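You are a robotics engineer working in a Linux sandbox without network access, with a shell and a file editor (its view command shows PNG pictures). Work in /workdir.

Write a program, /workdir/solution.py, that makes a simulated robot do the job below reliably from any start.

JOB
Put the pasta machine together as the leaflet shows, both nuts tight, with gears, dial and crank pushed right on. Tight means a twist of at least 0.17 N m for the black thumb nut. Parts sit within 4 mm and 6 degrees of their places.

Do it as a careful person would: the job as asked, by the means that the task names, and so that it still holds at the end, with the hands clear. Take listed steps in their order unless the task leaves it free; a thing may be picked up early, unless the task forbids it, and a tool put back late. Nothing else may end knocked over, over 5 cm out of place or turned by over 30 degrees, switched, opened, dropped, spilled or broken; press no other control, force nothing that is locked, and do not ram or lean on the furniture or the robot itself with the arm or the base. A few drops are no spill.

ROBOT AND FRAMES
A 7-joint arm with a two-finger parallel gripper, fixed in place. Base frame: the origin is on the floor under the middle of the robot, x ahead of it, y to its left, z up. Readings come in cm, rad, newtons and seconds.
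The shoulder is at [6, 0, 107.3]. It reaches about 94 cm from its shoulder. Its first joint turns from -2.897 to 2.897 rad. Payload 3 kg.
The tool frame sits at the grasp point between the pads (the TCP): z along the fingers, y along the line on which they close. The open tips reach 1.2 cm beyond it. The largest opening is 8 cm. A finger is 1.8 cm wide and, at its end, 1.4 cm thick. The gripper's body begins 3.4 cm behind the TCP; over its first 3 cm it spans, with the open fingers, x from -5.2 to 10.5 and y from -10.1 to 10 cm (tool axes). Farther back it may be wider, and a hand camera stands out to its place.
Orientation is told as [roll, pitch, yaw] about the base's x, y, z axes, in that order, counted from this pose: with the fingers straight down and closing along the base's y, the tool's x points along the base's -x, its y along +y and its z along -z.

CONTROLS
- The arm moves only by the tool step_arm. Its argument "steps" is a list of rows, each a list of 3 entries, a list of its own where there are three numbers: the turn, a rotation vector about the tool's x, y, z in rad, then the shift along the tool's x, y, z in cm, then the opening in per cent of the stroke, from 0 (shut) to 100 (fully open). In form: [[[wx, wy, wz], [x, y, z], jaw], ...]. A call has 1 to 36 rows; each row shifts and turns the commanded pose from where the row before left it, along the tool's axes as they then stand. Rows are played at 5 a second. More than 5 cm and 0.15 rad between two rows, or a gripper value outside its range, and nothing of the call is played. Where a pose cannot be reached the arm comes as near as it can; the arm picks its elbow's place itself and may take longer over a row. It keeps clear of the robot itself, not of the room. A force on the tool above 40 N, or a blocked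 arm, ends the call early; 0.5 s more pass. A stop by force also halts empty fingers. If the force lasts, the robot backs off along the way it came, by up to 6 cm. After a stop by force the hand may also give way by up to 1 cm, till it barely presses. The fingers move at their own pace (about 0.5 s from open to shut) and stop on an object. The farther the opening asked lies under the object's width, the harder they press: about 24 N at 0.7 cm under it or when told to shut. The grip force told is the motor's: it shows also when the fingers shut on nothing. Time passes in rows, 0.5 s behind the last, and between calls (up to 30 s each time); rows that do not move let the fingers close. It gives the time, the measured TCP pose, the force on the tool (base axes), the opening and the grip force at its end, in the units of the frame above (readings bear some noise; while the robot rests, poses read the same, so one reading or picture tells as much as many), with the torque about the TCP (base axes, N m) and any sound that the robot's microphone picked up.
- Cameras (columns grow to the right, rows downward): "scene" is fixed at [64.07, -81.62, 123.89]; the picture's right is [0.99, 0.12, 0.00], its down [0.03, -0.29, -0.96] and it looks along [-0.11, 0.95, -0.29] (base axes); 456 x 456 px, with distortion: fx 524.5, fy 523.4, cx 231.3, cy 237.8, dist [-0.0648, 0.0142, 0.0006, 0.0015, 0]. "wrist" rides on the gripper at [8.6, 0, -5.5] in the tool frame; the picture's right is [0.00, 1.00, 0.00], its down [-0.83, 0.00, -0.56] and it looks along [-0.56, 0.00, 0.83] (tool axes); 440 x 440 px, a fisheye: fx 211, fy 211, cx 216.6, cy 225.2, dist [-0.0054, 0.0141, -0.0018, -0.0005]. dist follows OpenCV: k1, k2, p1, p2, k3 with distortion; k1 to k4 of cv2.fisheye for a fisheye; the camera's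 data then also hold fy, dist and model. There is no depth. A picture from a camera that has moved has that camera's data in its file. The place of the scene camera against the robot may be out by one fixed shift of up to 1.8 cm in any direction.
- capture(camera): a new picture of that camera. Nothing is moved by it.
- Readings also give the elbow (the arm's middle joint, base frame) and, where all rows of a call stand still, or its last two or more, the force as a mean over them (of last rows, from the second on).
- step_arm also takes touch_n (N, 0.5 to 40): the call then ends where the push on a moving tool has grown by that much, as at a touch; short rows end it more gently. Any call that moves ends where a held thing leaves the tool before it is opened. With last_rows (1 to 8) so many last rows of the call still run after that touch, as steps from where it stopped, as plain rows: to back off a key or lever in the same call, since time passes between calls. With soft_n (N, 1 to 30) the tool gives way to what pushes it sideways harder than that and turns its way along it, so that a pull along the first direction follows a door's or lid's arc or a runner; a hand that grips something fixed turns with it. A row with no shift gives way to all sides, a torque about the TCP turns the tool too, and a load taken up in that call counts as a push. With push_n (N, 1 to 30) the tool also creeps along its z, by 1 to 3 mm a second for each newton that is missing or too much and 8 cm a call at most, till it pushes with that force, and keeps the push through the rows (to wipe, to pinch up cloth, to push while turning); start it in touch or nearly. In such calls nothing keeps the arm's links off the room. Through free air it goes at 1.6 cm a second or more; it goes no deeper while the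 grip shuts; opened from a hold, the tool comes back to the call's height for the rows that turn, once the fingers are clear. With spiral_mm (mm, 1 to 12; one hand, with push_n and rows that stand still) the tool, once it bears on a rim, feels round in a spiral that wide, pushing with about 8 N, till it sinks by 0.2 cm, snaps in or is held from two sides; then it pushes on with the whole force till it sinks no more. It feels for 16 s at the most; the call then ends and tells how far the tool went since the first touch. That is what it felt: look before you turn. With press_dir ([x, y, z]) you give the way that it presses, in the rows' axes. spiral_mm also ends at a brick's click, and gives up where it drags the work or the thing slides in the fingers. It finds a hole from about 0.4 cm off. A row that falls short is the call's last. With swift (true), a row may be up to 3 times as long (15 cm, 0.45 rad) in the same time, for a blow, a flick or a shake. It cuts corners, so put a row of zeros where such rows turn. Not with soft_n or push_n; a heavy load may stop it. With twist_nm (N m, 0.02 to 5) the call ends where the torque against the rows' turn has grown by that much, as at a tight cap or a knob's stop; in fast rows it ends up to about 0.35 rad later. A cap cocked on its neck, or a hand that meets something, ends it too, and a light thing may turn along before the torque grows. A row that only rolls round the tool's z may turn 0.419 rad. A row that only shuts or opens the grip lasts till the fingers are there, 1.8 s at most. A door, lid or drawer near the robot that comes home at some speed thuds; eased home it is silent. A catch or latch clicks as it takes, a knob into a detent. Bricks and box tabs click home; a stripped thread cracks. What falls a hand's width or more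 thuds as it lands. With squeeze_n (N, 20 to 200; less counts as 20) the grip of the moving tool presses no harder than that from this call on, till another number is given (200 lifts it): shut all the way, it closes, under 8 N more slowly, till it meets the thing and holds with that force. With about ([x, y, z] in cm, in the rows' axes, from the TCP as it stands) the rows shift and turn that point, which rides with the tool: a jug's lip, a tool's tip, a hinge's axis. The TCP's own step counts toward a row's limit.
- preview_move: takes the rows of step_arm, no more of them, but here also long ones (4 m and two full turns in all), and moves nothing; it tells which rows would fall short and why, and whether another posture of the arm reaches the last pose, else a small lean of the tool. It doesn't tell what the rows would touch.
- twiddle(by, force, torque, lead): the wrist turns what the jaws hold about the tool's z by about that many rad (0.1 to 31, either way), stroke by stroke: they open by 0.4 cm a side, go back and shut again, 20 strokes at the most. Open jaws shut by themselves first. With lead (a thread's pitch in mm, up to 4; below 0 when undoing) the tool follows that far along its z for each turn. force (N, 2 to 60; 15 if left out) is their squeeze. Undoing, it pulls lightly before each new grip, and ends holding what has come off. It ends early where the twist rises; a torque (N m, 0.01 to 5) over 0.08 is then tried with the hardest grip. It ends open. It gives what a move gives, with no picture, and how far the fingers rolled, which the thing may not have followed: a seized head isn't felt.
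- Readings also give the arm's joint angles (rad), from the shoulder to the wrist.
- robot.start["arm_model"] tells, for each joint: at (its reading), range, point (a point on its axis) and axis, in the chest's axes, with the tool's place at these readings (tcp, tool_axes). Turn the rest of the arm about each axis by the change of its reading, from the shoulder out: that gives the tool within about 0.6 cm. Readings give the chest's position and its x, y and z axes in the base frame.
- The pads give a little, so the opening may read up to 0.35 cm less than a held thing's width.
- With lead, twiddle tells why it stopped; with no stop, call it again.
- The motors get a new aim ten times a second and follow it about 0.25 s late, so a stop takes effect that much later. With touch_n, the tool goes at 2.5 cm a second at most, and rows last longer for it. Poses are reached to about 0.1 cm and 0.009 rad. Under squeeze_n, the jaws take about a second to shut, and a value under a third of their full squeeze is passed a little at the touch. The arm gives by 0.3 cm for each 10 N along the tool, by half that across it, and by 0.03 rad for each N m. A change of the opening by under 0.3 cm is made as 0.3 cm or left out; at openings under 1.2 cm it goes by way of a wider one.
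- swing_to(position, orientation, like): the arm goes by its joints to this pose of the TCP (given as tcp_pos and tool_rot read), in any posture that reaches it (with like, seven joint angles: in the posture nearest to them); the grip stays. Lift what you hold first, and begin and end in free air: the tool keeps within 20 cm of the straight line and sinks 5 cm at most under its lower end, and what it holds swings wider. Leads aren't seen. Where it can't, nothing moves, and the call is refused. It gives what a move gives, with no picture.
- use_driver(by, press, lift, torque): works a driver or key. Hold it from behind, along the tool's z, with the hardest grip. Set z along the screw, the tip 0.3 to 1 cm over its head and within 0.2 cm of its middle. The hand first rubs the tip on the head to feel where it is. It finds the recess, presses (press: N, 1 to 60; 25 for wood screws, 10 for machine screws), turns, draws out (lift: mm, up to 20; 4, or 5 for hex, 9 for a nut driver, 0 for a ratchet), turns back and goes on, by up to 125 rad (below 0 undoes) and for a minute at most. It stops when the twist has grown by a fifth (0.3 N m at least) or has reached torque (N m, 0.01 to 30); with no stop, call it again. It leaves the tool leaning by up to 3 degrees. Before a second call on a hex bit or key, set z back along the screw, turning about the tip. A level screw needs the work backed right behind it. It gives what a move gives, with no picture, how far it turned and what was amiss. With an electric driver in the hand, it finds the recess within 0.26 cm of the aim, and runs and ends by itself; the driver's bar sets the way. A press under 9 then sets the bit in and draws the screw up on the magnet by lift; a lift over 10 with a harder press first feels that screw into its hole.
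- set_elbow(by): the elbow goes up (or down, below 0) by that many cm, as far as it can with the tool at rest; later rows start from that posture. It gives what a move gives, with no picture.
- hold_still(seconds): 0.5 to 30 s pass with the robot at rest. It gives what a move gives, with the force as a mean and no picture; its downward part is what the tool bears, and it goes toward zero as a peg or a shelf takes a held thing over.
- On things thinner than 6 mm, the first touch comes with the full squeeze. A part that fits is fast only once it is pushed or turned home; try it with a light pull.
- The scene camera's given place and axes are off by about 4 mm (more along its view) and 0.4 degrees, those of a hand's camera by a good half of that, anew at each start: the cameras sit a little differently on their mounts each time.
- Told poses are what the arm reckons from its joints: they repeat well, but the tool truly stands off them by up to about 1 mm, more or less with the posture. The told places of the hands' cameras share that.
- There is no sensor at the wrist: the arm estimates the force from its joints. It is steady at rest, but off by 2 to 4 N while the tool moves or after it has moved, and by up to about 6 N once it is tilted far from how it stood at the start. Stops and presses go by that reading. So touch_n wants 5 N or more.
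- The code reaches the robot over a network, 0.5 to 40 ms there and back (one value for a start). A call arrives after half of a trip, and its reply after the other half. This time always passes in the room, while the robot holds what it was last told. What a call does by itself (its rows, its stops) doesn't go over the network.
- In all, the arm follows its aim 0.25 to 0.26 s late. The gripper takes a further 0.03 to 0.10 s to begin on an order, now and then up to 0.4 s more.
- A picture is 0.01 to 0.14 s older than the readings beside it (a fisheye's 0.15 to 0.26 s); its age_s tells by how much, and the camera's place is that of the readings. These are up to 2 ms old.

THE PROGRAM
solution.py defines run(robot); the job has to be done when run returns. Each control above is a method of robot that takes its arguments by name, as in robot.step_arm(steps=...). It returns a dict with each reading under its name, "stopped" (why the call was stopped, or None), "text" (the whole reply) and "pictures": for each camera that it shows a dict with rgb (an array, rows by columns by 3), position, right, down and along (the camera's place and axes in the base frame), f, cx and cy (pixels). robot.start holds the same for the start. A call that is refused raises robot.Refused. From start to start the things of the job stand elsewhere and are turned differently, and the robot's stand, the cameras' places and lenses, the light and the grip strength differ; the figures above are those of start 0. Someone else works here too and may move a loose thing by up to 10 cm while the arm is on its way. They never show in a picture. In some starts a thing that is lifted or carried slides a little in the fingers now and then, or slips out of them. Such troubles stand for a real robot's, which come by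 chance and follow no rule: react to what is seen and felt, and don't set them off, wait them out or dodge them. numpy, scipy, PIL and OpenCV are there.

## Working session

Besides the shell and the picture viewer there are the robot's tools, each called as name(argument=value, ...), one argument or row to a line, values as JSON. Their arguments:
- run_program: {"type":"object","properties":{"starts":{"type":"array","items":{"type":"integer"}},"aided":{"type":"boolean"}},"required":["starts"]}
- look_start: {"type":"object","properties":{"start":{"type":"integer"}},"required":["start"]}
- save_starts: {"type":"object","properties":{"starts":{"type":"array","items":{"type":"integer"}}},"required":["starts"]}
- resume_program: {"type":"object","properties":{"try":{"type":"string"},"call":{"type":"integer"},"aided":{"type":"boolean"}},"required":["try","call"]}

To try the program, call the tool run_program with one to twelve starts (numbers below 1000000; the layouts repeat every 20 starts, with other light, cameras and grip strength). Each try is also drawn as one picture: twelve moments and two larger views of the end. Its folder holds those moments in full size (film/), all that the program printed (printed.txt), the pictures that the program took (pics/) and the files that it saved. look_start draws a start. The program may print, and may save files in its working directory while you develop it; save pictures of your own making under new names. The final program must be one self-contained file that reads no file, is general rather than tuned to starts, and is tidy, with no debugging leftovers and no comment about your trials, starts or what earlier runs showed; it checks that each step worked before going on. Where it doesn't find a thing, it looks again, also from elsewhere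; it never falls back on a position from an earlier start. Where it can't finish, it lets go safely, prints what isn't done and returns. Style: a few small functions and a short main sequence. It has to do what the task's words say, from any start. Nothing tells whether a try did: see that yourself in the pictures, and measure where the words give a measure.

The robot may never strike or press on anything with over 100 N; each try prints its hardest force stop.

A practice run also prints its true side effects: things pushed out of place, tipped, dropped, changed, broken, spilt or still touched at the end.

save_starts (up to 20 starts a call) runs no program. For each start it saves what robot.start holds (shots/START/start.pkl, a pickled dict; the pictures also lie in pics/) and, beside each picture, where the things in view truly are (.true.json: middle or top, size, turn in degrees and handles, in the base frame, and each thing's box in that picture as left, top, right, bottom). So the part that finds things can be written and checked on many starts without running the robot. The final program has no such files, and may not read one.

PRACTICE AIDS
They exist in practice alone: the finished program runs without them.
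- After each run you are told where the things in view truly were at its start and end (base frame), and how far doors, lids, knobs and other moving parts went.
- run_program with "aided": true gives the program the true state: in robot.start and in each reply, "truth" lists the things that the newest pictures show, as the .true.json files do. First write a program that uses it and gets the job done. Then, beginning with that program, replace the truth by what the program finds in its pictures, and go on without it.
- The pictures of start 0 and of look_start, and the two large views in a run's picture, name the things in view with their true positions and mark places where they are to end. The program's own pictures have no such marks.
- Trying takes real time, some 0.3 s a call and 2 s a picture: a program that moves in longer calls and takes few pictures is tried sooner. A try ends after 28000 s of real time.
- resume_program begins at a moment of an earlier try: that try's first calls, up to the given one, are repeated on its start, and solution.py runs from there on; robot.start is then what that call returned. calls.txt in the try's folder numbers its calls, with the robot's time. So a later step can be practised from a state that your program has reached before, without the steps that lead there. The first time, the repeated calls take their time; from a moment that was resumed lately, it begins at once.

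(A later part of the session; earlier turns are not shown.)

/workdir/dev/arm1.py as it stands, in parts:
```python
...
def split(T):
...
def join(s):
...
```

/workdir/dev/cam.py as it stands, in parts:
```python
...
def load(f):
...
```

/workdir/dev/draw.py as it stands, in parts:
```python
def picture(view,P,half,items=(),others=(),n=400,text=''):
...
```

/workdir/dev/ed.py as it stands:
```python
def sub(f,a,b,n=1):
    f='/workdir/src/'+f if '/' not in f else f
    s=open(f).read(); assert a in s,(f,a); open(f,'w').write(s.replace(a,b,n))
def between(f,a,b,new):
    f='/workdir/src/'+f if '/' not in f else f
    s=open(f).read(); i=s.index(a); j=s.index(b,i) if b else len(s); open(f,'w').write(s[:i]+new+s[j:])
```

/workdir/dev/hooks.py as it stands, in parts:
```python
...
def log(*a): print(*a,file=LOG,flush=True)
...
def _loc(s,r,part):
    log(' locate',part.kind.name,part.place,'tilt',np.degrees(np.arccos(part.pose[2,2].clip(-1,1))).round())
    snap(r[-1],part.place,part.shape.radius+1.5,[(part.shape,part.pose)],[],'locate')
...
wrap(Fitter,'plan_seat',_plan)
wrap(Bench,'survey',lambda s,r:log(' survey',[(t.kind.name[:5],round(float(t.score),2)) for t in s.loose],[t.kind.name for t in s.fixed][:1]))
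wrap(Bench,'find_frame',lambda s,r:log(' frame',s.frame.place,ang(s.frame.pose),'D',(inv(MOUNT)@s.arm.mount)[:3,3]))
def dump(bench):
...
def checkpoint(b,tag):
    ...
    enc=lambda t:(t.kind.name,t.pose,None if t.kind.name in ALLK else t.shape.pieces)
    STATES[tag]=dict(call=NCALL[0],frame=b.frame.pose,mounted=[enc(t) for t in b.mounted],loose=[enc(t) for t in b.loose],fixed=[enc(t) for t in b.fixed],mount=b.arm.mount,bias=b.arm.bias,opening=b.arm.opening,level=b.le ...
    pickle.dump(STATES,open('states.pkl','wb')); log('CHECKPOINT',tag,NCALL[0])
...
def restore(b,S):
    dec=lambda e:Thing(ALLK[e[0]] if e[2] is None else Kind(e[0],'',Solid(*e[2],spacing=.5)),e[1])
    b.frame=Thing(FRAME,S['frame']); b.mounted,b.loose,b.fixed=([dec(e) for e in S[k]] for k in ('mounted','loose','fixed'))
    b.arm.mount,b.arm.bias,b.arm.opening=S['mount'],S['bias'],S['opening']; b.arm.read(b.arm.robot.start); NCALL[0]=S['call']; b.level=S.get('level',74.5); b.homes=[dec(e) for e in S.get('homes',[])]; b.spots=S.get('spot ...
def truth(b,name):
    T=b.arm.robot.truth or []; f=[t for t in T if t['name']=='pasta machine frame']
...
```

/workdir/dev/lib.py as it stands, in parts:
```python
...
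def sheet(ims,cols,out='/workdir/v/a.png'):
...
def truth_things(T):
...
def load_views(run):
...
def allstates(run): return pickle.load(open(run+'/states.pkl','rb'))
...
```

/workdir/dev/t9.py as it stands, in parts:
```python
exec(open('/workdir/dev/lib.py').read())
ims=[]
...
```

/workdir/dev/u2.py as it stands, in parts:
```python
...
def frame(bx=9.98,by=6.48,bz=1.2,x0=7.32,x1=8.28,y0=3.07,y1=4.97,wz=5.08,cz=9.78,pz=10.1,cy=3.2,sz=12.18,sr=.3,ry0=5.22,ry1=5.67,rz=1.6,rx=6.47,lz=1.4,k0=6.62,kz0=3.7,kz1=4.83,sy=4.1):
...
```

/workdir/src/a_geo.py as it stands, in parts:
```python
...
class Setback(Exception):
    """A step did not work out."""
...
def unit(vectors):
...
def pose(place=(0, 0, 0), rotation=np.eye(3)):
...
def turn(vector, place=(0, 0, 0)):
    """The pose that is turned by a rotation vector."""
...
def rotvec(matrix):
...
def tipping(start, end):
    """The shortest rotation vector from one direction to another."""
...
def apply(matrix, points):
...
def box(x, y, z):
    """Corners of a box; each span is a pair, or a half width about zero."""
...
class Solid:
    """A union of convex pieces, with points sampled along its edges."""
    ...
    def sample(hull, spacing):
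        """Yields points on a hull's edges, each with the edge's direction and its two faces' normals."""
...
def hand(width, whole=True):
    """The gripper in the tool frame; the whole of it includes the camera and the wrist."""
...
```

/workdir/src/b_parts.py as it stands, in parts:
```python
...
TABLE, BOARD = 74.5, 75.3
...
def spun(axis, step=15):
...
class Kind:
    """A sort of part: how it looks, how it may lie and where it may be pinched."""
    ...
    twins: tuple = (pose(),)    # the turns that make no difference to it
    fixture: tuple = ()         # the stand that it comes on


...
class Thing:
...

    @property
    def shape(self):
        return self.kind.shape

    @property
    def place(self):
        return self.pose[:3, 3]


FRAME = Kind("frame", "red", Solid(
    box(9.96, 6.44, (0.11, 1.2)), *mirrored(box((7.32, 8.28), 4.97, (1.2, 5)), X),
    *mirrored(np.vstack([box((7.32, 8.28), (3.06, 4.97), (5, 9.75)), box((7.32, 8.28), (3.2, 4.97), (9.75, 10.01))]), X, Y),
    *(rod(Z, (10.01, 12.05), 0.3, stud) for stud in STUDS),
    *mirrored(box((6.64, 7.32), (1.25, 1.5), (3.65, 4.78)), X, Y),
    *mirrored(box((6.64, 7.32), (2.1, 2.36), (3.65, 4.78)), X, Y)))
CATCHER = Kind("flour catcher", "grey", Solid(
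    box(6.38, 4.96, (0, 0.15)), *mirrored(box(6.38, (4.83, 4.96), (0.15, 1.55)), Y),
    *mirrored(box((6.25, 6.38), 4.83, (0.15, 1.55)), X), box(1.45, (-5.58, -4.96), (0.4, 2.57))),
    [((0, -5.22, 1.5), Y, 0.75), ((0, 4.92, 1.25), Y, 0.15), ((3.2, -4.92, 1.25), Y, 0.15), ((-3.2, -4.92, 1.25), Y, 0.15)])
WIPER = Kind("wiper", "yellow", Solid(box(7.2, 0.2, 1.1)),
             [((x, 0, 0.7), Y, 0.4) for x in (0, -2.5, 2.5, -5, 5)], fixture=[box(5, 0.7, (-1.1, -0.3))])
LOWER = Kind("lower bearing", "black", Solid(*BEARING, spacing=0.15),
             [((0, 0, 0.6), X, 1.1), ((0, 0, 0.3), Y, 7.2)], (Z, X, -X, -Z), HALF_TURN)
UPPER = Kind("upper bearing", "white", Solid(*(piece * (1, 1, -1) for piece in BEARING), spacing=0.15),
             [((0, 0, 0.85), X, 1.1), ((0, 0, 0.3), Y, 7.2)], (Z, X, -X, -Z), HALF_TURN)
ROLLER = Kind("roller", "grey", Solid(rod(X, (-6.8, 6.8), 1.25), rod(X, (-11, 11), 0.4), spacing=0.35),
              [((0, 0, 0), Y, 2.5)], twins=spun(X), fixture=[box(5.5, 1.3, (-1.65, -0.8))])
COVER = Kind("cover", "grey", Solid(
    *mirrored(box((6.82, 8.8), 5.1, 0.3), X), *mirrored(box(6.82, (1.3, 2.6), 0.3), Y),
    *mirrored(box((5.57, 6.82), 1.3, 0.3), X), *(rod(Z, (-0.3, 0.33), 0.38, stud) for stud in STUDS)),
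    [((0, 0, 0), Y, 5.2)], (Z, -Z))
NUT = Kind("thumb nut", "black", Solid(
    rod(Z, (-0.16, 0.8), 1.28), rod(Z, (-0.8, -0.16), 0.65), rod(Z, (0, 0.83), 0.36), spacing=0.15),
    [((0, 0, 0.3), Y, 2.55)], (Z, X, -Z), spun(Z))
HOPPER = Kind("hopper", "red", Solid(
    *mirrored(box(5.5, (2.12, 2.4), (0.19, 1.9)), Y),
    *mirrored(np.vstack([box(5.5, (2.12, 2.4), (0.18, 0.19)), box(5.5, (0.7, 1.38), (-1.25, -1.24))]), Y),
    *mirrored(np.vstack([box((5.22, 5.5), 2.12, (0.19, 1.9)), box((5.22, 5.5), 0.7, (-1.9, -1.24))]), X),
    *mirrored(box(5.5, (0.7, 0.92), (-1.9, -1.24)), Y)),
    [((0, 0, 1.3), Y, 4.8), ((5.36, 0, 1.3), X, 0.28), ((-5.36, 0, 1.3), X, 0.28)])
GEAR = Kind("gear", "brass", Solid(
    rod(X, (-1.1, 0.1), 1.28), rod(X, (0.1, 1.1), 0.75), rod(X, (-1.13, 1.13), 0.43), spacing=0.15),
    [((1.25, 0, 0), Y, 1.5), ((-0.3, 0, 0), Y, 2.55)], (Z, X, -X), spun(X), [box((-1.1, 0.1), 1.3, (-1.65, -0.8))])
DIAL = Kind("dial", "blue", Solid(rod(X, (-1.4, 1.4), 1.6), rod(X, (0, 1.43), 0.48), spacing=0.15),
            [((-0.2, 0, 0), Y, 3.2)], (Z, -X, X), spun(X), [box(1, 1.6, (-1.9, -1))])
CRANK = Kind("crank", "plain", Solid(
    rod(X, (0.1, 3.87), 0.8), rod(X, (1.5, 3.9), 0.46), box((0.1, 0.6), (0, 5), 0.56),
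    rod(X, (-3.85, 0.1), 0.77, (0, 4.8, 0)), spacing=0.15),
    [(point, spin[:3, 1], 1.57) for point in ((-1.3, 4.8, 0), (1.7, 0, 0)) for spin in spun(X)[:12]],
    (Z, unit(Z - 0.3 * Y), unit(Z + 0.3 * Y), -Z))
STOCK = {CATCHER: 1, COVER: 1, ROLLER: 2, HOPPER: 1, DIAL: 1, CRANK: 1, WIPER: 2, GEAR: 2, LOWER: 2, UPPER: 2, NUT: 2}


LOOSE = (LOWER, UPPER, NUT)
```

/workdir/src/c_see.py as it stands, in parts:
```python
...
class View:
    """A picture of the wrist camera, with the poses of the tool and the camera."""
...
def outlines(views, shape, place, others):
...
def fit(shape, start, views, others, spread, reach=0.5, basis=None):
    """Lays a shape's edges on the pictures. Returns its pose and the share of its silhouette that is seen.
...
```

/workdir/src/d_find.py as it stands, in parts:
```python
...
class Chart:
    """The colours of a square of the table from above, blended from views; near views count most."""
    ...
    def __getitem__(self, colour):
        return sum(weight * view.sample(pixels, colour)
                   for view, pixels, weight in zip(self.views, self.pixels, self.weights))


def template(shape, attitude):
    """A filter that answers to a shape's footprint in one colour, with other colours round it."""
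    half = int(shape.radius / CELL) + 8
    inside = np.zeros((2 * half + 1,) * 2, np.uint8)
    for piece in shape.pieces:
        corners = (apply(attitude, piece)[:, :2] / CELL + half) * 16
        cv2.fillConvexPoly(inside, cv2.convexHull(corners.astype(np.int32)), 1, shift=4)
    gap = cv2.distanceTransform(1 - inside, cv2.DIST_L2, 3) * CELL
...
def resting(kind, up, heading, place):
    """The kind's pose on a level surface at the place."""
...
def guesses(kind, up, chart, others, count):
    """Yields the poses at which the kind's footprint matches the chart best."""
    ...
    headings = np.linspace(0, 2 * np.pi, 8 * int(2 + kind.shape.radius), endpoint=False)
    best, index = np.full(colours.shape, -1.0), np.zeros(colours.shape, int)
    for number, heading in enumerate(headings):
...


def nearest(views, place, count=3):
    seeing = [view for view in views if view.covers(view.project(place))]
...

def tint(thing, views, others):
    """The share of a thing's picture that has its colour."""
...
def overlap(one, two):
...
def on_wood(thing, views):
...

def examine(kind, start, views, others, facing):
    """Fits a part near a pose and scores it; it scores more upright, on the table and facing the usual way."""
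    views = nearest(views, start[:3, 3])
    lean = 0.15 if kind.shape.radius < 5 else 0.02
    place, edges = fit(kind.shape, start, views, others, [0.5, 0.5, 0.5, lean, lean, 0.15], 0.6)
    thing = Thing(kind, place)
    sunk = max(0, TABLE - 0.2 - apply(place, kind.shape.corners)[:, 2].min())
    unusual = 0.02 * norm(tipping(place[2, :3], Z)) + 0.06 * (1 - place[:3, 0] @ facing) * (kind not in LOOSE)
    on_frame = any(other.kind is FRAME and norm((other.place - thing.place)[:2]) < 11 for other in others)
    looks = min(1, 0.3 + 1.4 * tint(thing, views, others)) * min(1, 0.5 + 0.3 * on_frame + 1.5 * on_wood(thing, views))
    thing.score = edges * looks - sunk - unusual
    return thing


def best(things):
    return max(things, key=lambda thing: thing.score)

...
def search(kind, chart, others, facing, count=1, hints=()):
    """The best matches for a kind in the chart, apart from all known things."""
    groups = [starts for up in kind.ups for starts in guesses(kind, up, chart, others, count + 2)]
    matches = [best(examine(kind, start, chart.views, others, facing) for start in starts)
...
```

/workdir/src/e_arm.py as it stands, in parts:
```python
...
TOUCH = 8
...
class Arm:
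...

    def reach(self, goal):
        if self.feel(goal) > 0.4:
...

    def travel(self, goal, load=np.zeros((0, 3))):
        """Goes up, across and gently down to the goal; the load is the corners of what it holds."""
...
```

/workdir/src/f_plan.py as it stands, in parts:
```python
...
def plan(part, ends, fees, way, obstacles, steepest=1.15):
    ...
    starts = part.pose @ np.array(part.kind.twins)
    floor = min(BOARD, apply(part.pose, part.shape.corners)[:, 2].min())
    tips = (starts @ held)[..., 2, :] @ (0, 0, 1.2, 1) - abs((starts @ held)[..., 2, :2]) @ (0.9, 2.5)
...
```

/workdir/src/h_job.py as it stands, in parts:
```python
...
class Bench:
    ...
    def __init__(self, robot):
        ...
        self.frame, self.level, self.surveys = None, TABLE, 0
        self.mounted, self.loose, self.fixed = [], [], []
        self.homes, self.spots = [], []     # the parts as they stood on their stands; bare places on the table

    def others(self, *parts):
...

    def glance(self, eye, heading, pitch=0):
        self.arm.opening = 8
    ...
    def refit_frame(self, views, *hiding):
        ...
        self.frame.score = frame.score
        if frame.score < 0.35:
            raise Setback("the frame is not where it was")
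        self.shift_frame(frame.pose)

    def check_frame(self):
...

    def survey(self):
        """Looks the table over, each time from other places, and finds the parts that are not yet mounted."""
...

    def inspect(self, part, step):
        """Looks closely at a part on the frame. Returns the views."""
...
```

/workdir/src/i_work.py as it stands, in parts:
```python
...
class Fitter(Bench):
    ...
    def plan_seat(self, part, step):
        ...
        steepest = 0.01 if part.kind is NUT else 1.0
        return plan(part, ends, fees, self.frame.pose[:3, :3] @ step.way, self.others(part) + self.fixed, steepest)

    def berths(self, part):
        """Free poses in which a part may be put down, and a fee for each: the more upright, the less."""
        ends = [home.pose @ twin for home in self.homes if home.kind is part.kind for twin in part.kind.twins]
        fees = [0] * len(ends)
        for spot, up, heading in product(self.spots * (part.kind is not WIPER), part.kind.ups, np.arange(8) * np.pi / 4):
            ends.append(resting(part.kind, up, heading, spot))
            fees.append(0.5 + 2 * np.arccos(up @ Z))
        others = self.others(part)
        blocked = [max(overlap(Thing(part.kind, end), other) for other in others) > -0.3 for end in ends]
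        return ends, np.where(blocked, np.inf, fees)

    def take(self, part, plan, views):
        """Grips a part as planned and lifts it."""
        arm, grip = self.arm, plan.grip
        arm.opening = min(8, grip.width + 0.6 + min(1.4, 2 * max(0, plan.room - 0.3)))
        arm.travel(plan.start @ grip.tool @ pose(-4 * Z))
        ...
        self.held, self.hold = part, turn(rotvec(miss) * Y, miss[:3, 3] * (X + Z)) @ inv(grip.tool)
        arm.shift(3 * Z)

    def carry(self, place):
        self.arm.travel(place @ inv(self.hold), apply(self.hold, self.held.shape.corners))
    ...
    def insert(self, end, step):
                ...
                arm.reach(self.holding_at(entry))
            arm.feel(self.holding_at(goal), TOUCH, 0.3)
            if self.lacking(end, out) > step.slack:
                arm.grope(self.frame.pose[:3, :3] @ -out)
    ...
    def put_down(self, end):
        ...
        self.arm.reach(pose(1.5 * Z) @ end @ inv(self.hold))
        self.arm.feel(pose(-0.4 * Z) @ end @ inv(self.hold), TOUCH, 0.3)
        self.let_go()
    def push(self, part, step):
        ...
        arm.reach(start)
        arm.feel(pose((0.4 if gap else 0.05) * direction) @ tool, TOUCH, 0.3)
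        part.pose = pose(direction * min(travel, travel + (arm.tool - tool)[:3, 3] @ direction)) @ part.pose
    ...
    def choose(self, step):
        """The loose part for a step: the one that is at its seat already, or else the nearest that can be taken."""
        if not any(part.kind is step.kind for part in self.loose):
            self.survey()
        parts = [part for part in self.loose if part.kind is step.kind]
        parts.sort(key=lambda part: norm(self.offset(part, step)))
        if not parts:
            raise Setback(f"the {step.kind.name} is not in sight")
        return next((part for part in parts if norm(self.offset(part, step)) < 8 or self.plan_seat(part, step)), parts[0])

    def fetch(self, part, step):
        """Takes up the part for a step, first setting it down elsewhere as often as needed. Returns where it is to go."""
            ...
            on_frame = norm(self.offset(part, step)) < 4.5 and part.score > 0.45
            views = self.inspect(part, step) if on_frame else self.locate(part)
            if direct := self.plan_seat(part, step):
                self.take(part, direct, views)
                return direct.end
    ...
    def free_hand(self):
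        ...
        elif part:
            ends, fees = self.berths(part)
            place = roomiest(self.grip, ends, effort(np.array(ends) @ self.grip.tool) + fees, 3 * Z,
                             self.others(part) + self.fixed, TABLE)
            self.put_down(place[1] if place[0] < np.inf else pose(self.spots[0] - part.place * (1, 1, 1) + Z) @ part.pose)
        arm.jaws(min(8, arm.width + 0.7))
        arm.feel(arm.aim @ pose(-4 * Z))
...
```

View /workdir/v/a.png

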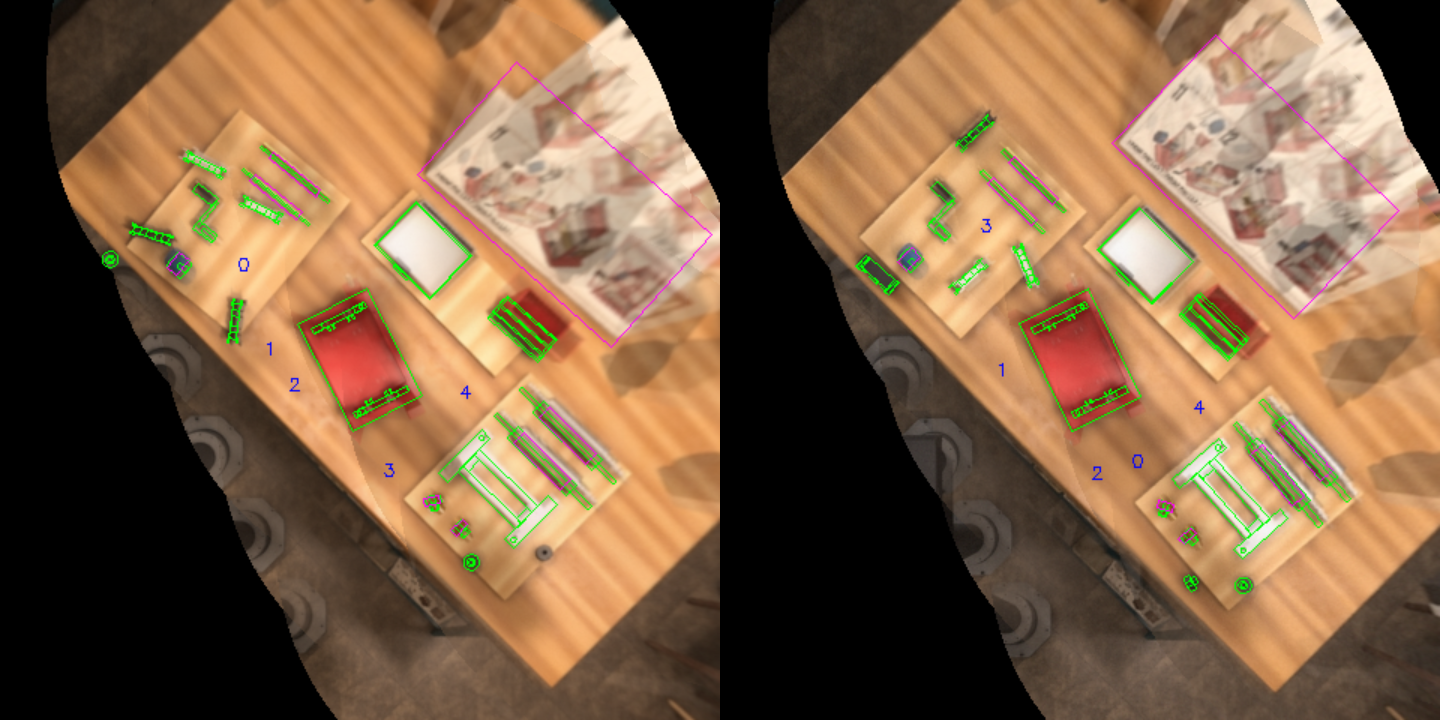

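```bash
cd /workdir; cp -r src dev/src_023; python3 - <<'P'
exec(open('/workdir/dev/ed.py').read())
# kinds
sub('b_parts.py','''    fixture: tuple = ()         # the stand that it comes on
''','''    base: float = 0             # how high over the table it comes, if it comes level
    fixture: tuple = ()         # the stand that it comes on
''')
sub('b_parts.py','''((-3.2, -4.92, 1.25), Y, 0.15)])''','''((-3.2, -4.92, 1.25), Y, 0.15)],
    base=0.8)''')
sub('b_parts.py',"fixture=[box(5, 0.7, (-1.1, -0.3))]","base=0.8, fixture=[box(5, 0.7, (-1.1, -0.3))]")
sub('b_parts.py',"twins=spun(X), fixture=[box(5.5","twins=spun(X), base=1.15, fixture=[box(5.5")
sub('b_parts.py',"[((0, 0, 0), Y, 5.2)], (Z, -Z))","[((0, 0, 0), Y, 5.2), ((0, 0, 0.2), Y, 5.2), ((0, 0, -0.2), Y, 5.2)], (Z, -Z), base=1.6)")
sub('b_parts.py',"((-5.36, 0, 1.3), X, 0.28)])","((-5.36, 0, 1.3), X, 0.28)], base=0.8)")
sub('b_parts.py',"spun(X), [box((-1.1, 0.1)","spun(X), 1.12, [box((-1.1, 0.1)")
sub('b_parts.py',"spun(X), [box(1, 1.6","spun(X), 1.1, [box(1, 1.6")
sub('b_parts.py','''STOCK = {CATCHER: 1, COVER: 1, ROLLER: 2, HOPPER: 1, DIAL: 1, CRANK: 1, WIPER: 2, GEAR: 2, LOWER: 2, UPPER: 2, NUT: 2}


LOOSE = (LOWER, UPPER, NUT)
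''','''LAID_OUT = {CATCHER: 1, COVER: 1, ROLLER: 2, HOPPER: 1, DIAL: 1, CRANK: 1, WIPER: 2, GEAR: 2}
STREWN = {LOWER: 2, UPPER: 2, NUT: 2}
''')
sub('b_parts.py','''    @property
    def place(self):
        return self.pose[:3, 3]
''','''    @property
    def place(self):
        return self.pose[:3, 3]

    @property
    def bottom(self):
        return apply(self.pose, self.shape.corners)[:, 2].min()
''')
sub('d_find.py','''        return sum(weight * view.sample(pixels, colour)
                   for view, pixels, weight in zip(self.views, self.pixels, self.weights))
''','''        return sum(weight * view.sample(pixels, colour)
                   for view, pixels, weight in zip(self.views, self.pixels, self.weights))

    @cached_property
    def on_table(self):
        """Which cells lie within the outline of the wood."""
        wood = cv2.morphologyEx((self["wood"] > 0.5).astype(np.uint8), cv2.MORPH_OPEN, np.ones((9, 9)))
        patches = cv2.findContours(wood, cv2.RETR_EXTERNAL, cv2.CHAIN_APPROX_SIMPLE)[0]
        large = [patch for patch in patches if cv2.contourArea(patch) > max(map(cv2.contourArea, patches)) / 8]
        return cv2.fillConvexPoly(wood, cv2.convexHull(np.vstack(large)), 1) if large else wood + 1
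''')
between('d_find.py','    best, index = np.full','def nearest','''    matches = np.array([cv2.filter2D(colours, -1, template(kind.shape, resting(kind, up, heading, 0) * (1, 1, 1, 0)))
                        for heading in headings])
    merit = matches.max(0) * chart.on_table
    while count and merit.max() > 0.15:
        peak = np.unravel_index(merit.argmax(), merit.shape)
        merit[norm(chart.grid - chart.grid[peak], axis=-1) < 2.5] = 0
        starts = [resting(kind, up, headings[matches[:, peak[0], peak[1]].argmax()] + extra, chart.grid[peak] + (lift - 2) * Z)
                  for extra in np.arange(0, 6.2, np.pi / 2 if kind.shape.radius < 3 else np.pi)
                  for lift in ([0] if kind is FRAME else [0.2, kind.base or 1.2])]
        if all(overlap(Thing(kind, starts[-1]), other) < 0.5 for other in others):
            count -= 1
            yield starts


''')
between('d_find.py','def examine','def best','''def examine(kind, start, views, others, facing):
    """Fits a part near a pose and scores it; it scores more the more it lies as it usually does."""
    views, rise = nearest(views, start[:3, 3]), Thing(kind, start).bottom - TABLE - kind.base
    lean = 0.15 if kind.shape.radius < 5 else 0.02
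    spread = [0.5, 0.5, 0.5, lean, lean, 0.15]
    if level := kind.base and abs(rise) < 0.25 and start[2, 2] > 0.999:
        start, spread[2:5] = pose(-rise * Z) @ start, (0.06, 0.004, 0.004)
    thing = Thing(kind, *fit(kind.shape, start, views, others, spread, 0.6))
    on_frame = any(other.kind is FRAME and norm((other.place - thing.place)[:2]) < 11 for other in others)
    thing.score *= min(1, 0.3 + 1.4 * tint(thing, views, others)) * min(1, 0.5 + 0.3 * on_frame + 1.5 * on_wood(thing, views))
    thing.score += 0.12 * level - max(0, TABLE - 0.2 - thing.bottom) - 0.02 * norm(tipping(thing.pose[2, :3], Z))
    thing.score -= 0.06 * (1 - thing.pose[:3, 0] @ facing) * (kind in LAID_OUT)
    return thing


''')
sub('d_find.py',"guesses(kind, up, chart, others, count + 2)","guesses(kind, up, chart, others, count + 3)")
sub('f_plan.py',"floor = min(BOARD, apply(part.pose, part.shape.corners)[:, 2].min())","floor = min(BOARD, part.bottom)")
between('h_job.py','    def survey','    def inspect','''    def doubt(self, part):
        """How often a part has been reached for in vain at this place."""
        return sum(kind is part.kind and norm(place - part.place) < 2 for kind, place in self.misses)

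    def search_frame(self, kind, views, others):
        """Matches for a kind in or on the frame."""
        return [thing for height in (2, 4.5, 7.5, 10)
                for thing in search(kind, Chart(views, self.frame.place, 16, TABLE + height), others, self.frame.pose[:3, 0])]

    def take_stock(self, stock, chart):
        """Finds the parts of a stock that are not yet mounted."""
        for kind, count in stock.items():
            if wanted := count - sum(part.kind is kind for part in self.mounted):
                others, spare = self.others() + self.leaflet, sum(missed is kind for missed, _ in self.misses)
                found = search(kind, chart, others, self.frame.pose[:3, 0], wanted + min(2, spare))
                found += self.search_frame(kind, chart.views, others) if self.surveys else []
                for part in sorted(found, key=lambda part: 0.12 * self.doubt(part) - part.score):
                    if wanted and apart(part, self.loose):
                        self.loose.append(part)
                        wanted -= 1

    def survey(self):
        """Looks the table over, each time from other places, and finds the parts that are not yet mounted."""
        places = [(x, -20) for x in (0, -21, -42)] + [(x, 3) for x in (-42, -21, 0, 21, 42)] + [(42, -20), (21, -20)]
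        aside, ahead = [(0, 0), (10, -9), (-10, 6), (5, -4)][self.surveys % 4]
        views = [self.frame_glance((x + aside, y + ahead, 28 - 4 * bool(self.surveys)), 90) for x, y in places]
        self.take_in(views)

    def take_in(self, views):
        chart, self.loose = Chart(views, self.frame.place, 60), []
        self.take_stock(LAID_OUT, chart)
        self.leaflet = self.leaflet or find_leaflet(chart, self.frame, self.loose)
        self.take_stock(STREWN, chart)
        if not self.surveys:
            self.stands = [Thing(Kind("stand", "", Solid(*part.kind.fixture)), part.pose)
                           for part in self.loose if part.kind.fixture]
            self.spots = find_spots(Chart(views, self.frame.place, 60, TABLE - 1.6), self.others())
        self.surveys += 1

    def locate(self, part):
        """Looks closely for a part round where it was last seen. Returns the views."""
        heading, others = bearing(part.place), self.others(part) + self.leaflet
        views = [self.glance(apply(turn(Z * heading, part.place * (1, 1, 0)), (back, side, TABLE + 22.5)), heading)
                 for back, side in ((-13, -7), (-3, 7))]
        found = search(part.kind, Chart(views, part.place, 13 + part.shape.radius), others, self.frame.pose[:3, 0],
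                       hints=[part.pose])
        if norm(part.place[:2] - self.frame.place[:2]) < 22 and not any(thing.score > 0.7 for thing in found):
            found += self.search_frame(part.kind, views, others)
        if not found:
            self.loose.remove(part)
            raise Setback(f"the {part.kind.name} is not where it was")
        part.pose, part.score = best(found).pose, best(found).score
        return views

''')
sub('h_job.py','''        self.mounted, self.loose, self.fixed = [], [], []
        self.homes, self.spots = [], []     # the parts as they stood on their stands; bare places on the table
''','''        self.mounted, self.loose, self.stands, self.leaflet = [], [], [], []
        self.homes = []     # the parts as they lay when taken from the table
        self.spots = []     # bare places on the table
        self.misses = []    # the kinds and places that were reached for in vain
''')
sub('h_job.py','''    def glance(self''','''    def obstacles(self, part):
        return self.others(part) + self.stands + self.leaflet

    def glance(self''')
sub('h_job.py','''        if frame.score < 0.35:
            raise Setback("the frame is not where it was")
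        self.shift_frame(frame.pose)
''','''        in_sight = sum(rim.sum() for _, (_, _, rim) in outlines(views, FRAME.shape, frame.pose, self.mounted + list(hiding)))
        if frame.score > 0.35:
            self.shift_frame(frame.pose)
        elif in_sight > 40 * len(views):
            raise Setback("the frame is not where it was")
''')
s=open('src/i_work.py').read().replace('self.others(part) + self.fixed','self.obstacles(part)'); open('src/i_work.py','w').write(s)
between('i_work.py','    def berths','    def take','''    def berths(self, part):
        """Free poses in which a part may be put down, and a fee for each: the more upright, the less."""
        homes = [home.pose for home in self.homes if home.kind is part.kind and norm(home.place - part.place) > 2]
        spots = [resting(part.kind, up, heading, spot) for spot, up, heading in
                 product(self.spots * (part.kind is not WIPER), part.kind.ups, np.arange(8) * np.pi / 4)]

        def free(end, things, gap):
            return all(overlap(Thing(part.kind, pose(lift * Z) @ end), thing) < -gap for thing in things for lift in (0, 1.5, 3))

        options = [(end @ twin, 2 * np.arccos(min(1, end[2, 2]))) for end in homes if free(end, self.others(part), -0.1)
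                   for twin in part.kind.twins]
        options += [(end, 0.5 + 2 * np.arccos(min(1, end[2, 2]))) for end in spots if free(end, self.obstacles(part), 0.4)]
        return zip(*options or [(pose(self.spots[0]) @ pose(-part.place * (1, 1, 0) - part.bottom * Z) @ part.pose, 9)])

''')
sub('i_work.py','''        arm.shift(3 * Z)

    def carry''','''        if part.bottom < BOARD + 1.5 and norm(part.place - self.frame.place) > 12:
            self.homes.append(Thing(part.kind, part.pose))
        self.misses.clear()
        arm.shift(3 * Z)

    def carry''')
sub('i_work.py','''            arm.feel(self.holding_at(goal), TOUCH, 0.3)
            if self.lacking''','''            arm.ease(self.holding_at(goal))
            if self.lacking''')
sub('i_work.py',"self.arm.feel(pose(-0.4 * Z) @ end @ inv(self.hold), TOUCH, 0.3)","self.arm.ease(pose(-0.4 * Z) @ end @ inv(self.hold))")
sub('i_work.py',"arm.feel(pose((0.4 if gap else 0.05) * direction) @ tool, TOUCH, 0.3)","arm.ease(pose((0.4 if gap else 0.05) * direction) @ tool)")
sub('e_arm.py','''    def reach(self, goal):''','''    def ease(self, goal):
        """Moves slowly on till it arrives or touches, and slower still at the end."""
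        way = unit(goal[:3, 3] - self.aim[:3, 3])
        self.follow([pose(-share * way) @ goal for share in np.arange(0.9, -0.01, -0.15)], 0.3, touch_n=TOUCH)

    def reach(self, goal):''')
between('e_arm.py','    def travel',None,'''    def cross(self, goal, points):
        """Goes up and across till it is over the goal. Returns whether it got there."""
        start, end = polar(self.tool), polar(goal)
        size = abs(end - start) @ (1 / 4, 20, 1 / 4, 7.5, 7.5, 7.5, 7.5)
        arc = [cartesian(start + (end - start) * share) for share in np.linspace(0, 1, int(size / 1.3) + 2)]
        height = max(OVERHEAD - (points @ tool[2, :3]).min() for tool in arc)
        arc = [pose(Z * max(0, height - tool[2, 3])) @ tool for tool in arc]
        if stopped := self.follow(arc):
            raise Setback(stopped)
        return norm(arc[-1][:3, 3] - self.tool[:3, 3]) < 1 and norm(rotvec(inv(arc[-1]) @ self.tool)) < 0.1

    def travel(self, goal, load=np.zeros((0, 3))):
        """Goes up, across and gently down to the goal; the load is the corners of what it holds."""
        points = np.vstack([hand(8).corners, load])
        if abs(self.reply["joint angles"][2]) > 0.7 or not self.cross(goal, points):
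            self.straighten(OVERHEAD + 5 - (points @ self.tool[2, :3]).min())
            if not self.cross(goal, points):
                raise Setback("the arm can't get there")
        if norm(goal[:3, 3] - self.tool[:3, 3]) > 1:
            self.reach(goal)


''')
sub('i_work.py','''        parts.sort(key=lambda part: norm(self.offset(part, step)))
        if not parts:
            raise Setback(f"the {step.kind.name} is not in sight")
        return next((part for part in parts if norm(self.offset(part, step)) < 8 or self.plan_seat(part, step)), parts[0])
''','''        if not parts:
            raise Setback(f"the {step.kind.name} is not in sight")
        distances = {part: norm(self.offset(part, step)) for part in parts}
        return min(parts, key=lambda part: (distances[part] > 8, self.doubt(part), not self.plan_seat(part, step), distances[part]))
''')
sub('i_work.py','''            views = self.inspect(part, step) if on_frame else self.locate(part)
''','''            views = self.inspect(part, step) if on_frame else self.locate(part)
            self.misses.append((part.kind, part.place))
''')
sub('i_work.py','''        if not any(part.kind is step.kind for part in self.loose):
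            self.survey()
''','''        if len(self.misses) % 3 == 2 or not any(part.kind is step.kind for part in self.loose):
            self.survey()
''')
sub('i_work.py','''            ends, fees = self.berths(part)
            place = roomiest(self.grip, ends, effort(np.array(ends) @ self.grip.tool) + fees, 3 * Z,
                             self.obstacles(part), TABLE)
            self.put_down(place[1] if place[0] < np.inf else pose(self.spots[0] - part.place * (1, 1, 1) + Z) @ part.pose)
''','''            part.pose = arm.tool @ self.hold
            ends, fees = self.berths(part)
            place = roomiest(self.grip, ends, effort(np.array(ends) @ self.grip.tool) + fees, 3 * Z, self.obstacles(part), TABLE)
            self.put_down(place[1] if place[0] < np.inf else pose(self.spots[0] - np.r_[part.place[:2], part.bottom]) @ part.pose)
''')
sub('i_work.py',"return zip(*options or [(pose(self.spots[0]) @ pose(-part.place * (1, 1, 0) - part.bottom * Z) @ part.pose, 9)])","return zip(*options or [(part.pose, np.inf)])")
# dev
for f in ('/workdir/dev/hooks.py','/workdir/dev/lib.py'):
    s=open(f).read().replace('*STOCK','*LAID_OUT,*STREWN'); open(f,'w').write(s)
H='/workdir/dev/hooks.py'
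sub(H,"[t.kind.name for t in s.fixed][:1]","len(s.leaflet)")
sub(H,"fixed=[enc(t) for t in b.fixed]","fixed=[enc(t) for t in b.stands+b.leaflet]")
sub(H,"b.mounted,b.loose,b.fixed=([dec(e) for e in S[k]] for k in ('mounted','loose','fixed'))","b.mounted,b.loose,fx=([dec(e) for e in S[k]] for k in ('mounted','loose','fixed')); b.stands=[t for t in fx if t.kind.name=='stand']; b.leaflet=[t for t in fx if t.kind.name!='stand']")
sub('/workdir/dev/lib.py',"for k in ('mounted','loose','fixed'))\n","for k in ('mounted','loose','fixed'))\n    b.stands=[t for t in b.fixed if t.kind.name=='stand']; b.leaflet=[t for t in b.fixed if t.kind.name!='stand']; b.misses=[]\n")
sub(H,"log(' locate',part.kind.name,part.place,","log(' locate',part.kind.name,part.place,'sc %.2f'%part.score,")
P
cat > dev/t4.py <<'P'
exec(open('/workdir/dev/lib.py').read())
cal=pickle.load(open('/workdir/dev/cal9.pkl','rb'))
def survey_data(name):
    run='/workdir/runs/'+name
    if name.startswith('009'):
        st=int(name.split('start')[1]); S=pickle.load(open(run+'/shots.pkl','rb'))
        return [View(s[1]['pictures']['wrist'],8,cal[st][0]) for s in S[:-1] if s[0]!='cal'],cal[st][1],S[-1][1]['truth']
    V,T,D=load_views(run); S=allstates(run); n0=S[min(S)]['call']; ns=[n for n in sorted(V) if n<n0][-10:]
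    tt={tuple(np.round(np.array(t['centre'])/2)):t for n in ns for t in T[n] or []}
    return [V[n] for n in ns],S[min(S)]['frame'],list(tt.values())
for name in sys.argv[1:]:
    V,F,T=survey_data(name); TT=truth_things(T); t0=time.time()
    b=Fitter.__new__(Fitter); b.frame=Thing(FRAME,F); b.mounted,b.loose,b.stands,b.leaflet,b.misses=[],[],[],[],[]; b.surveys=0
    b.take_in(V); out=[]
    for t in b.loose:
        c=[x for x in TT if x.kind is t.kind]; e=min((norm(x.place-t.place) for x in c),default=0)
        if e>.45 or t.score<.62: out.append('%s %.2f e%.1f t%.0f'%(t.kind.name[:5],t.score,e,np.degrees(np.arccos(t.pose[2,2].clip(-1,1)))))
    print(name,len(b.loose),'leaflet',len(b.leaflet),' | '.join(out),'%.0fs'%(time.time()-t0),flush=True)
P
export OMP_NUM_THREADS=1 OPENBLAS_NUM_THREADS=1; (python3 dev/t4.py 023_start25 023_start30 009_start{0,1,2,5,6,8} > dev/o1.txt 2>&1 &  python3 dev/t4.py 023_start41 023_start56 009_start{10,11,13,15,16,19} > dev/o2.txt 2>&1; wait); cat dev/o1.txt dev/o2.txt
```

```text
Still running in the background as job /tmp/bash_jobs.1000/f8803df9b04f (pid 6586).
```

```bash
cd /workdir; cat dev/o1.txt dev/o2.txt
```

```text
023_start25 17 leaflet 1 hoppe 0.62 e0.3 t0 | gear 0.58 e0.4 t0 | thumb 0.47 e0.0 t89 83s
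023_start30 17 leaflet 1 rolle 0.72 e0.6 t6 83s
009_start0 17 leaflet 1  72s
009_start1 17 leaflet 1  76s
009_start2 17 leaflet 1 upper 0.53 e0.7 t86 | thumb 0.50 e0.0 t156 85s
009_start5 17 leaflet 1 rolle 0.77 e1.3 t0 | lower 0.59 e36.2 t2 87s
009_start6 17 leaflet 1 upper 0.38 e31.0 t89 104s
009_start8 17 leaflet 1 thumb 0.53 e0.0 t81 | thumb 0.47 e0.0 t152 84s
023_start41 17 leaflet 1  79s
023_start56 17 leaflet 1 upper 0.49 e1.0 t15 89s
009_start10 17 leaflet 1 rolle 0.70 e1.7 t0 | lower 0.56 e38.2 t12 80s
009_start11 17 leaflet 1  72s
009_start13 17 leaflet 1  80s
009_start15 17 leaflet 1  89s
009_start16 17 leaflet 1  80s
009_start19 17 leaflet 1  87s
```

```bash
cd /workdir; python3 - <<'P'
exec(open('/workdir/dev/ed.py').read())
f='/workdir/dev/t4.py'
s=open(f).read(); i=s.index('for name in sys.argv')
open('/workdir/dev/sv.py','w').write(s[:i])
open(f,'w').write("exec(open('/workdir/dev/sv.py').read())\n"+s[i:]+"    pickle.dump([(t.kind.name,t.pose,t.score) for t in b.loose],open('/workdir/dev/sv_%s.pkl'%name,'wb'))\n")
P
cat > dev/t10.py <<'P'
exec(open('/workdir/dev/sv.py').read())
ims=[]
for name,kind in (('009_start5',LOWER),('009_start6',UPPER),('009_start10',LOWER),('009_start2',UPPER),('023_start56',UPPER)):
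    V,F,T=survey_data(name); TT=truth_things(T); fr=Thing(FRAME,F); ch=Chart(V,fr.place,60); col=ch[kind.colour]
    for t in [t for t in TT if t.kind is kind][:2]:
        vs=nearest(V,t.place); e=examine(kind,t.pose,V,[fr],F[:3,0]); p=polish(e,V,[fr],F[:3,0])
        ij=np.unravel_index(norm(ch.grid[...,:2]-t.place[:2],axis=-1).argmin(),col.shape)
        m=max(cv2.filter2D(col,-1,template(kind.shape,resting(kind,Z,h,0)*(1,1,1,0)))[ij[0]-6:ij[0]+7,ij[1]-6:ij[1]+7].max() for h in np.linspace(0,np.pi,20))
        print(name,t.place,'tilt',t.tilt,'from truth %.2f polished %.2f'%(e.score,p.score),'tint %.2f wood %.2f match %.2f table %d'%(tint(p,vs,[fr]),on_wood(p,vs),m,ch.on_table[ij]))
        ims.append(picture(vs[0],t.place,6,[(p.shape,p.pose)],[],240,'%s %.2f'%(name[4:],p.score)))
        ims.append(cv2.resize(np.dstack([(col[ij[0]-24:ij[0]+24,ij[1]-24:ij[1]+24].clip(0,1)*255).astype(np.uint8)]*3),(240,240))[::-1])
sheet(ims,4)
P
python3 dev/t10.py
```

```text
009_start5 [13.7 55.1 76.5] tilt 0 from truth 0.00 polished 0.65 tint 0.00 wood 0.00 match 0.43 table 0Traceback (most recent call last):
  File "/workdir/dev/t10.py", line 10, in <module>
    ims.append(picture(vs[0],t.place,6,[(p.shape,p.pose)],[],240,'%s %.2f'%(name[4:],p.score)))
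                       ~~^^^
IndexError: list index out of range
```

View /workdir/v/a.png

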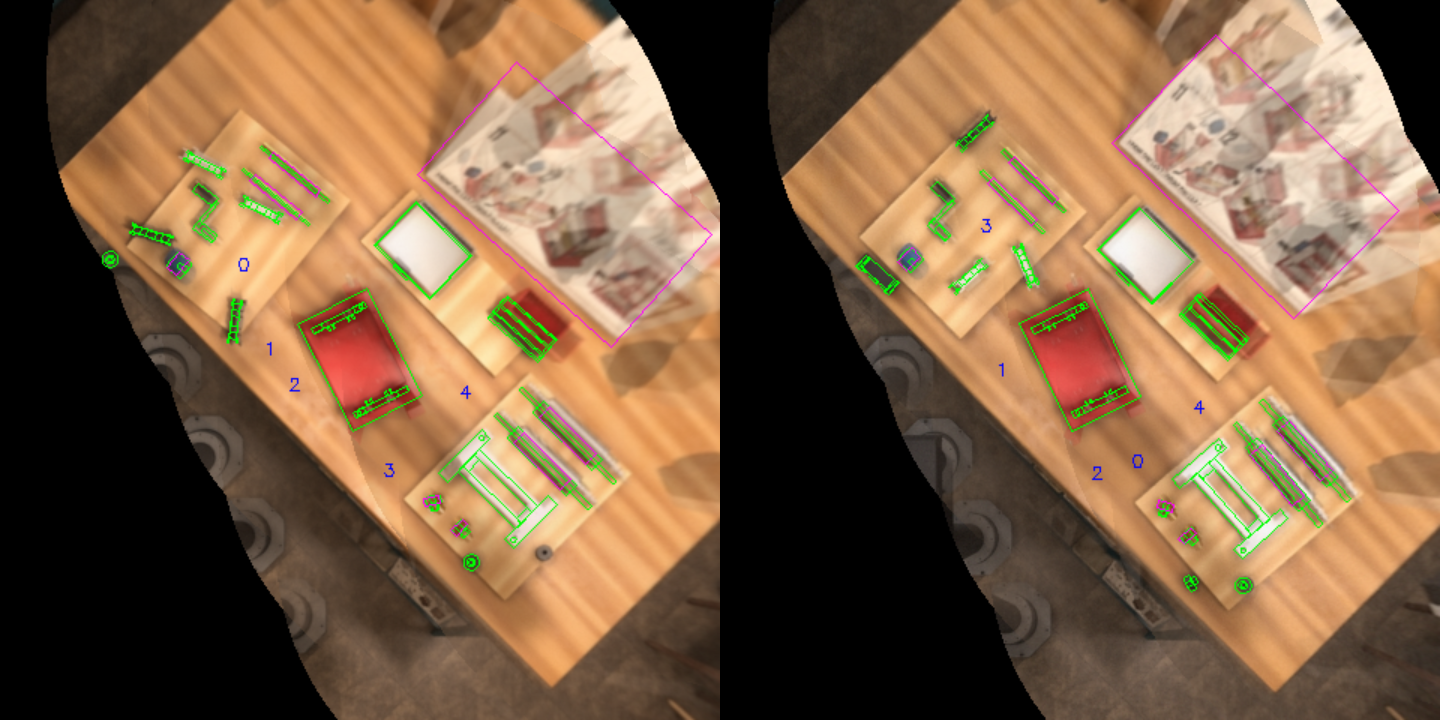

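```bash
cd /workdir; cat > dev/t10.py <<'P'
exec(open('/workdir/dev/sv.py').read())
ims=[]
for name,kind,at in (('009_start6',UPPER,None),('009_start2',UPPER,None),('023_start56',UPPER,None),('023_start25',NUT,(77.3,1.8,76.1))):
    V,F,T=survey_data(name); TT=truth_things(T); fr=Thing(FRAME,F); ch=Chart(V,fr.place,60); col=ch[kind.colour]
    for t in [t for t in TT if t.kind is kind][:2] or [Thing(kind,pose(at))]:
        vs=nearest(V,t.place); e=examine(kind,t.pose,V,[fr],F[:3,0]); p=polish(e,V,[fr],F[:3,0])
        ij=np.unravel_index(norm(ch.grid[...,:2]-t.place[:2],axis=-1).argmin(),col.shape)
        m=max(cv2.filter2D(col,-1,template(kind.shape,resting(kind,Z,h,0)*(1,1,1,0)))[ij[0]-6:ij[0]+7,ij[1]-6:ij[1]+7].max() for h in np.linspace(0,np.pi,20))
        print(name,t.place,p.place,'from truth %.2f polished %.2f'%(e.score,p.score),'tint %.2f wood %.2f match %.2f table %d'%(tint(p,vs,[fr]),on_wood(p,vs),m,ch.on_table[ij]))
        ims.append(picture(vs[0],t.place,6,[(p.shape,p.pose)],[],240,'%s %.2f'%(name[4:],p.score)))
        ims.append(cv2.resize(np.dstack([(col[ij[0]-24:ij[0]+24,ij[1]-24:ij[1]+24].clip(0,1)*255).astype(np.uint8)]*3),(240,240))[::-1])
sheet(ims,4)
P
python3 dev/t10.py
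```

```text
009_start6 [31.5 75.1 76.5] [31.514 75.026 76.476] from truth 0.78 polished 0.79 tint 0.75 wood 0.98 match 0.87 table 1
009_start6 [14.4 57.9 76.4] [14.4 57.9 76.4] from truth 0.00 polished 0.00 tint 0.00 wood 0.00 match 0.00 table 0Traceback (most recent call last):
  File "/workdir/dev/t10.py", line 10, in <module>
    ims.append(picture(vs[0],t.place,6,[(p.shape,p.pose)],[],240,'%s %.2f'%(name[4:],p.score)))
                       ~~^^^
IndexError: list index out of range
```

View /workdir/v/a.png

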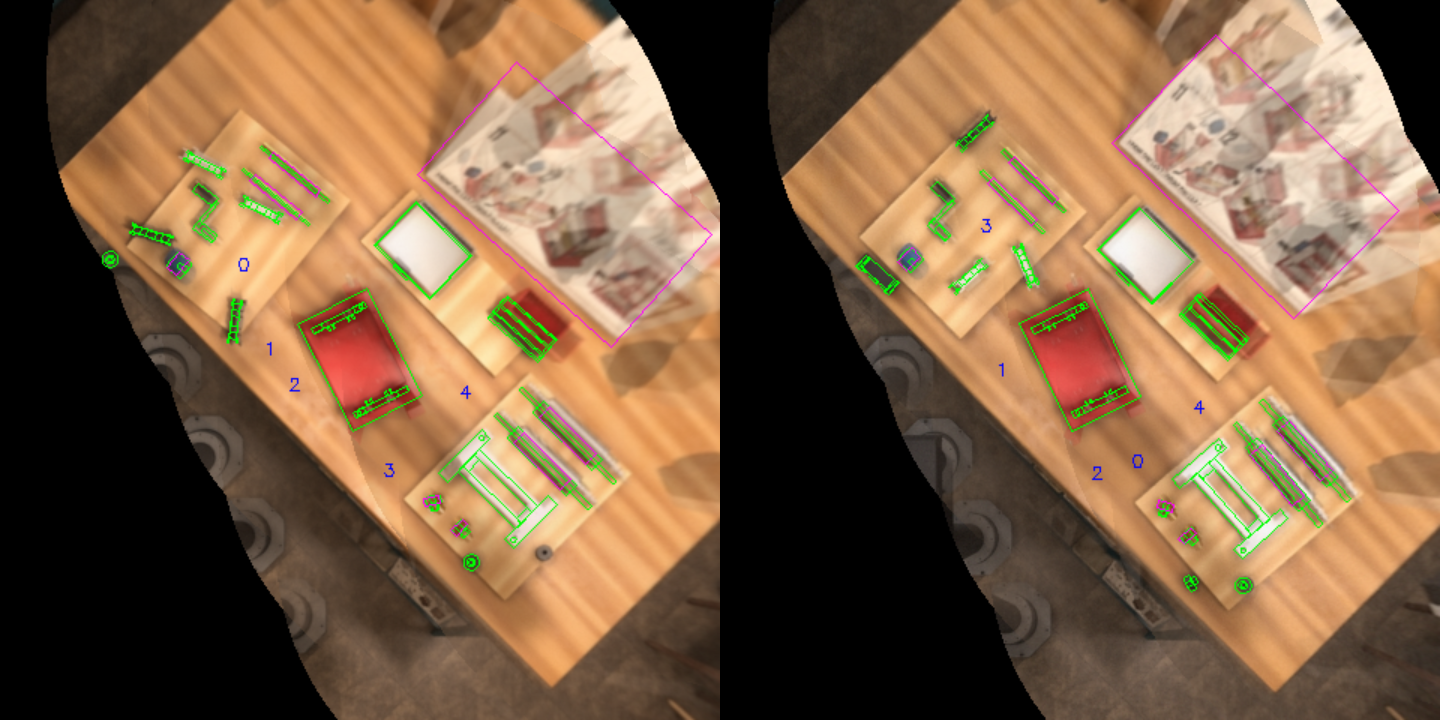

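```bash
cd /workdir; sed -i "s/('009_start6',UPPER,None),//" dev/t10.py; python3 dev/t10.py
```

```text
009_start2 [13.1 71.2 76.5] [13.033 71.139 76.64 ] from truth 0.83 polished 0.83 tint 0.50 wood 0.84 match 0.74 table 1
009_start2 [22.3 50.6 76.5] [22.347 50.564 76.583] from truth 0.82 polished 0.83 tint 0.62 wood 0.88 match 0.67 table 1
023_start56 [26.4 46.8 76.5] [26.4   46.751 76.649] from truth 0.86 polished 0.87 tint 0.80 wood 0.98 match 0.71 table 1
023_start56 [43.6 58.1 76.5] [43.578 58.052 76.563] from truth 0.82 polished 0.84 tint 0.72 wood 0.97 match 0.72 table 1
023_start25 [77.3  1.8 76.1] [78.622  1.812 75.909] from truth 0.16 polished 0.84 tint 0.51 wood 0.94 match 0.21 table 1
```

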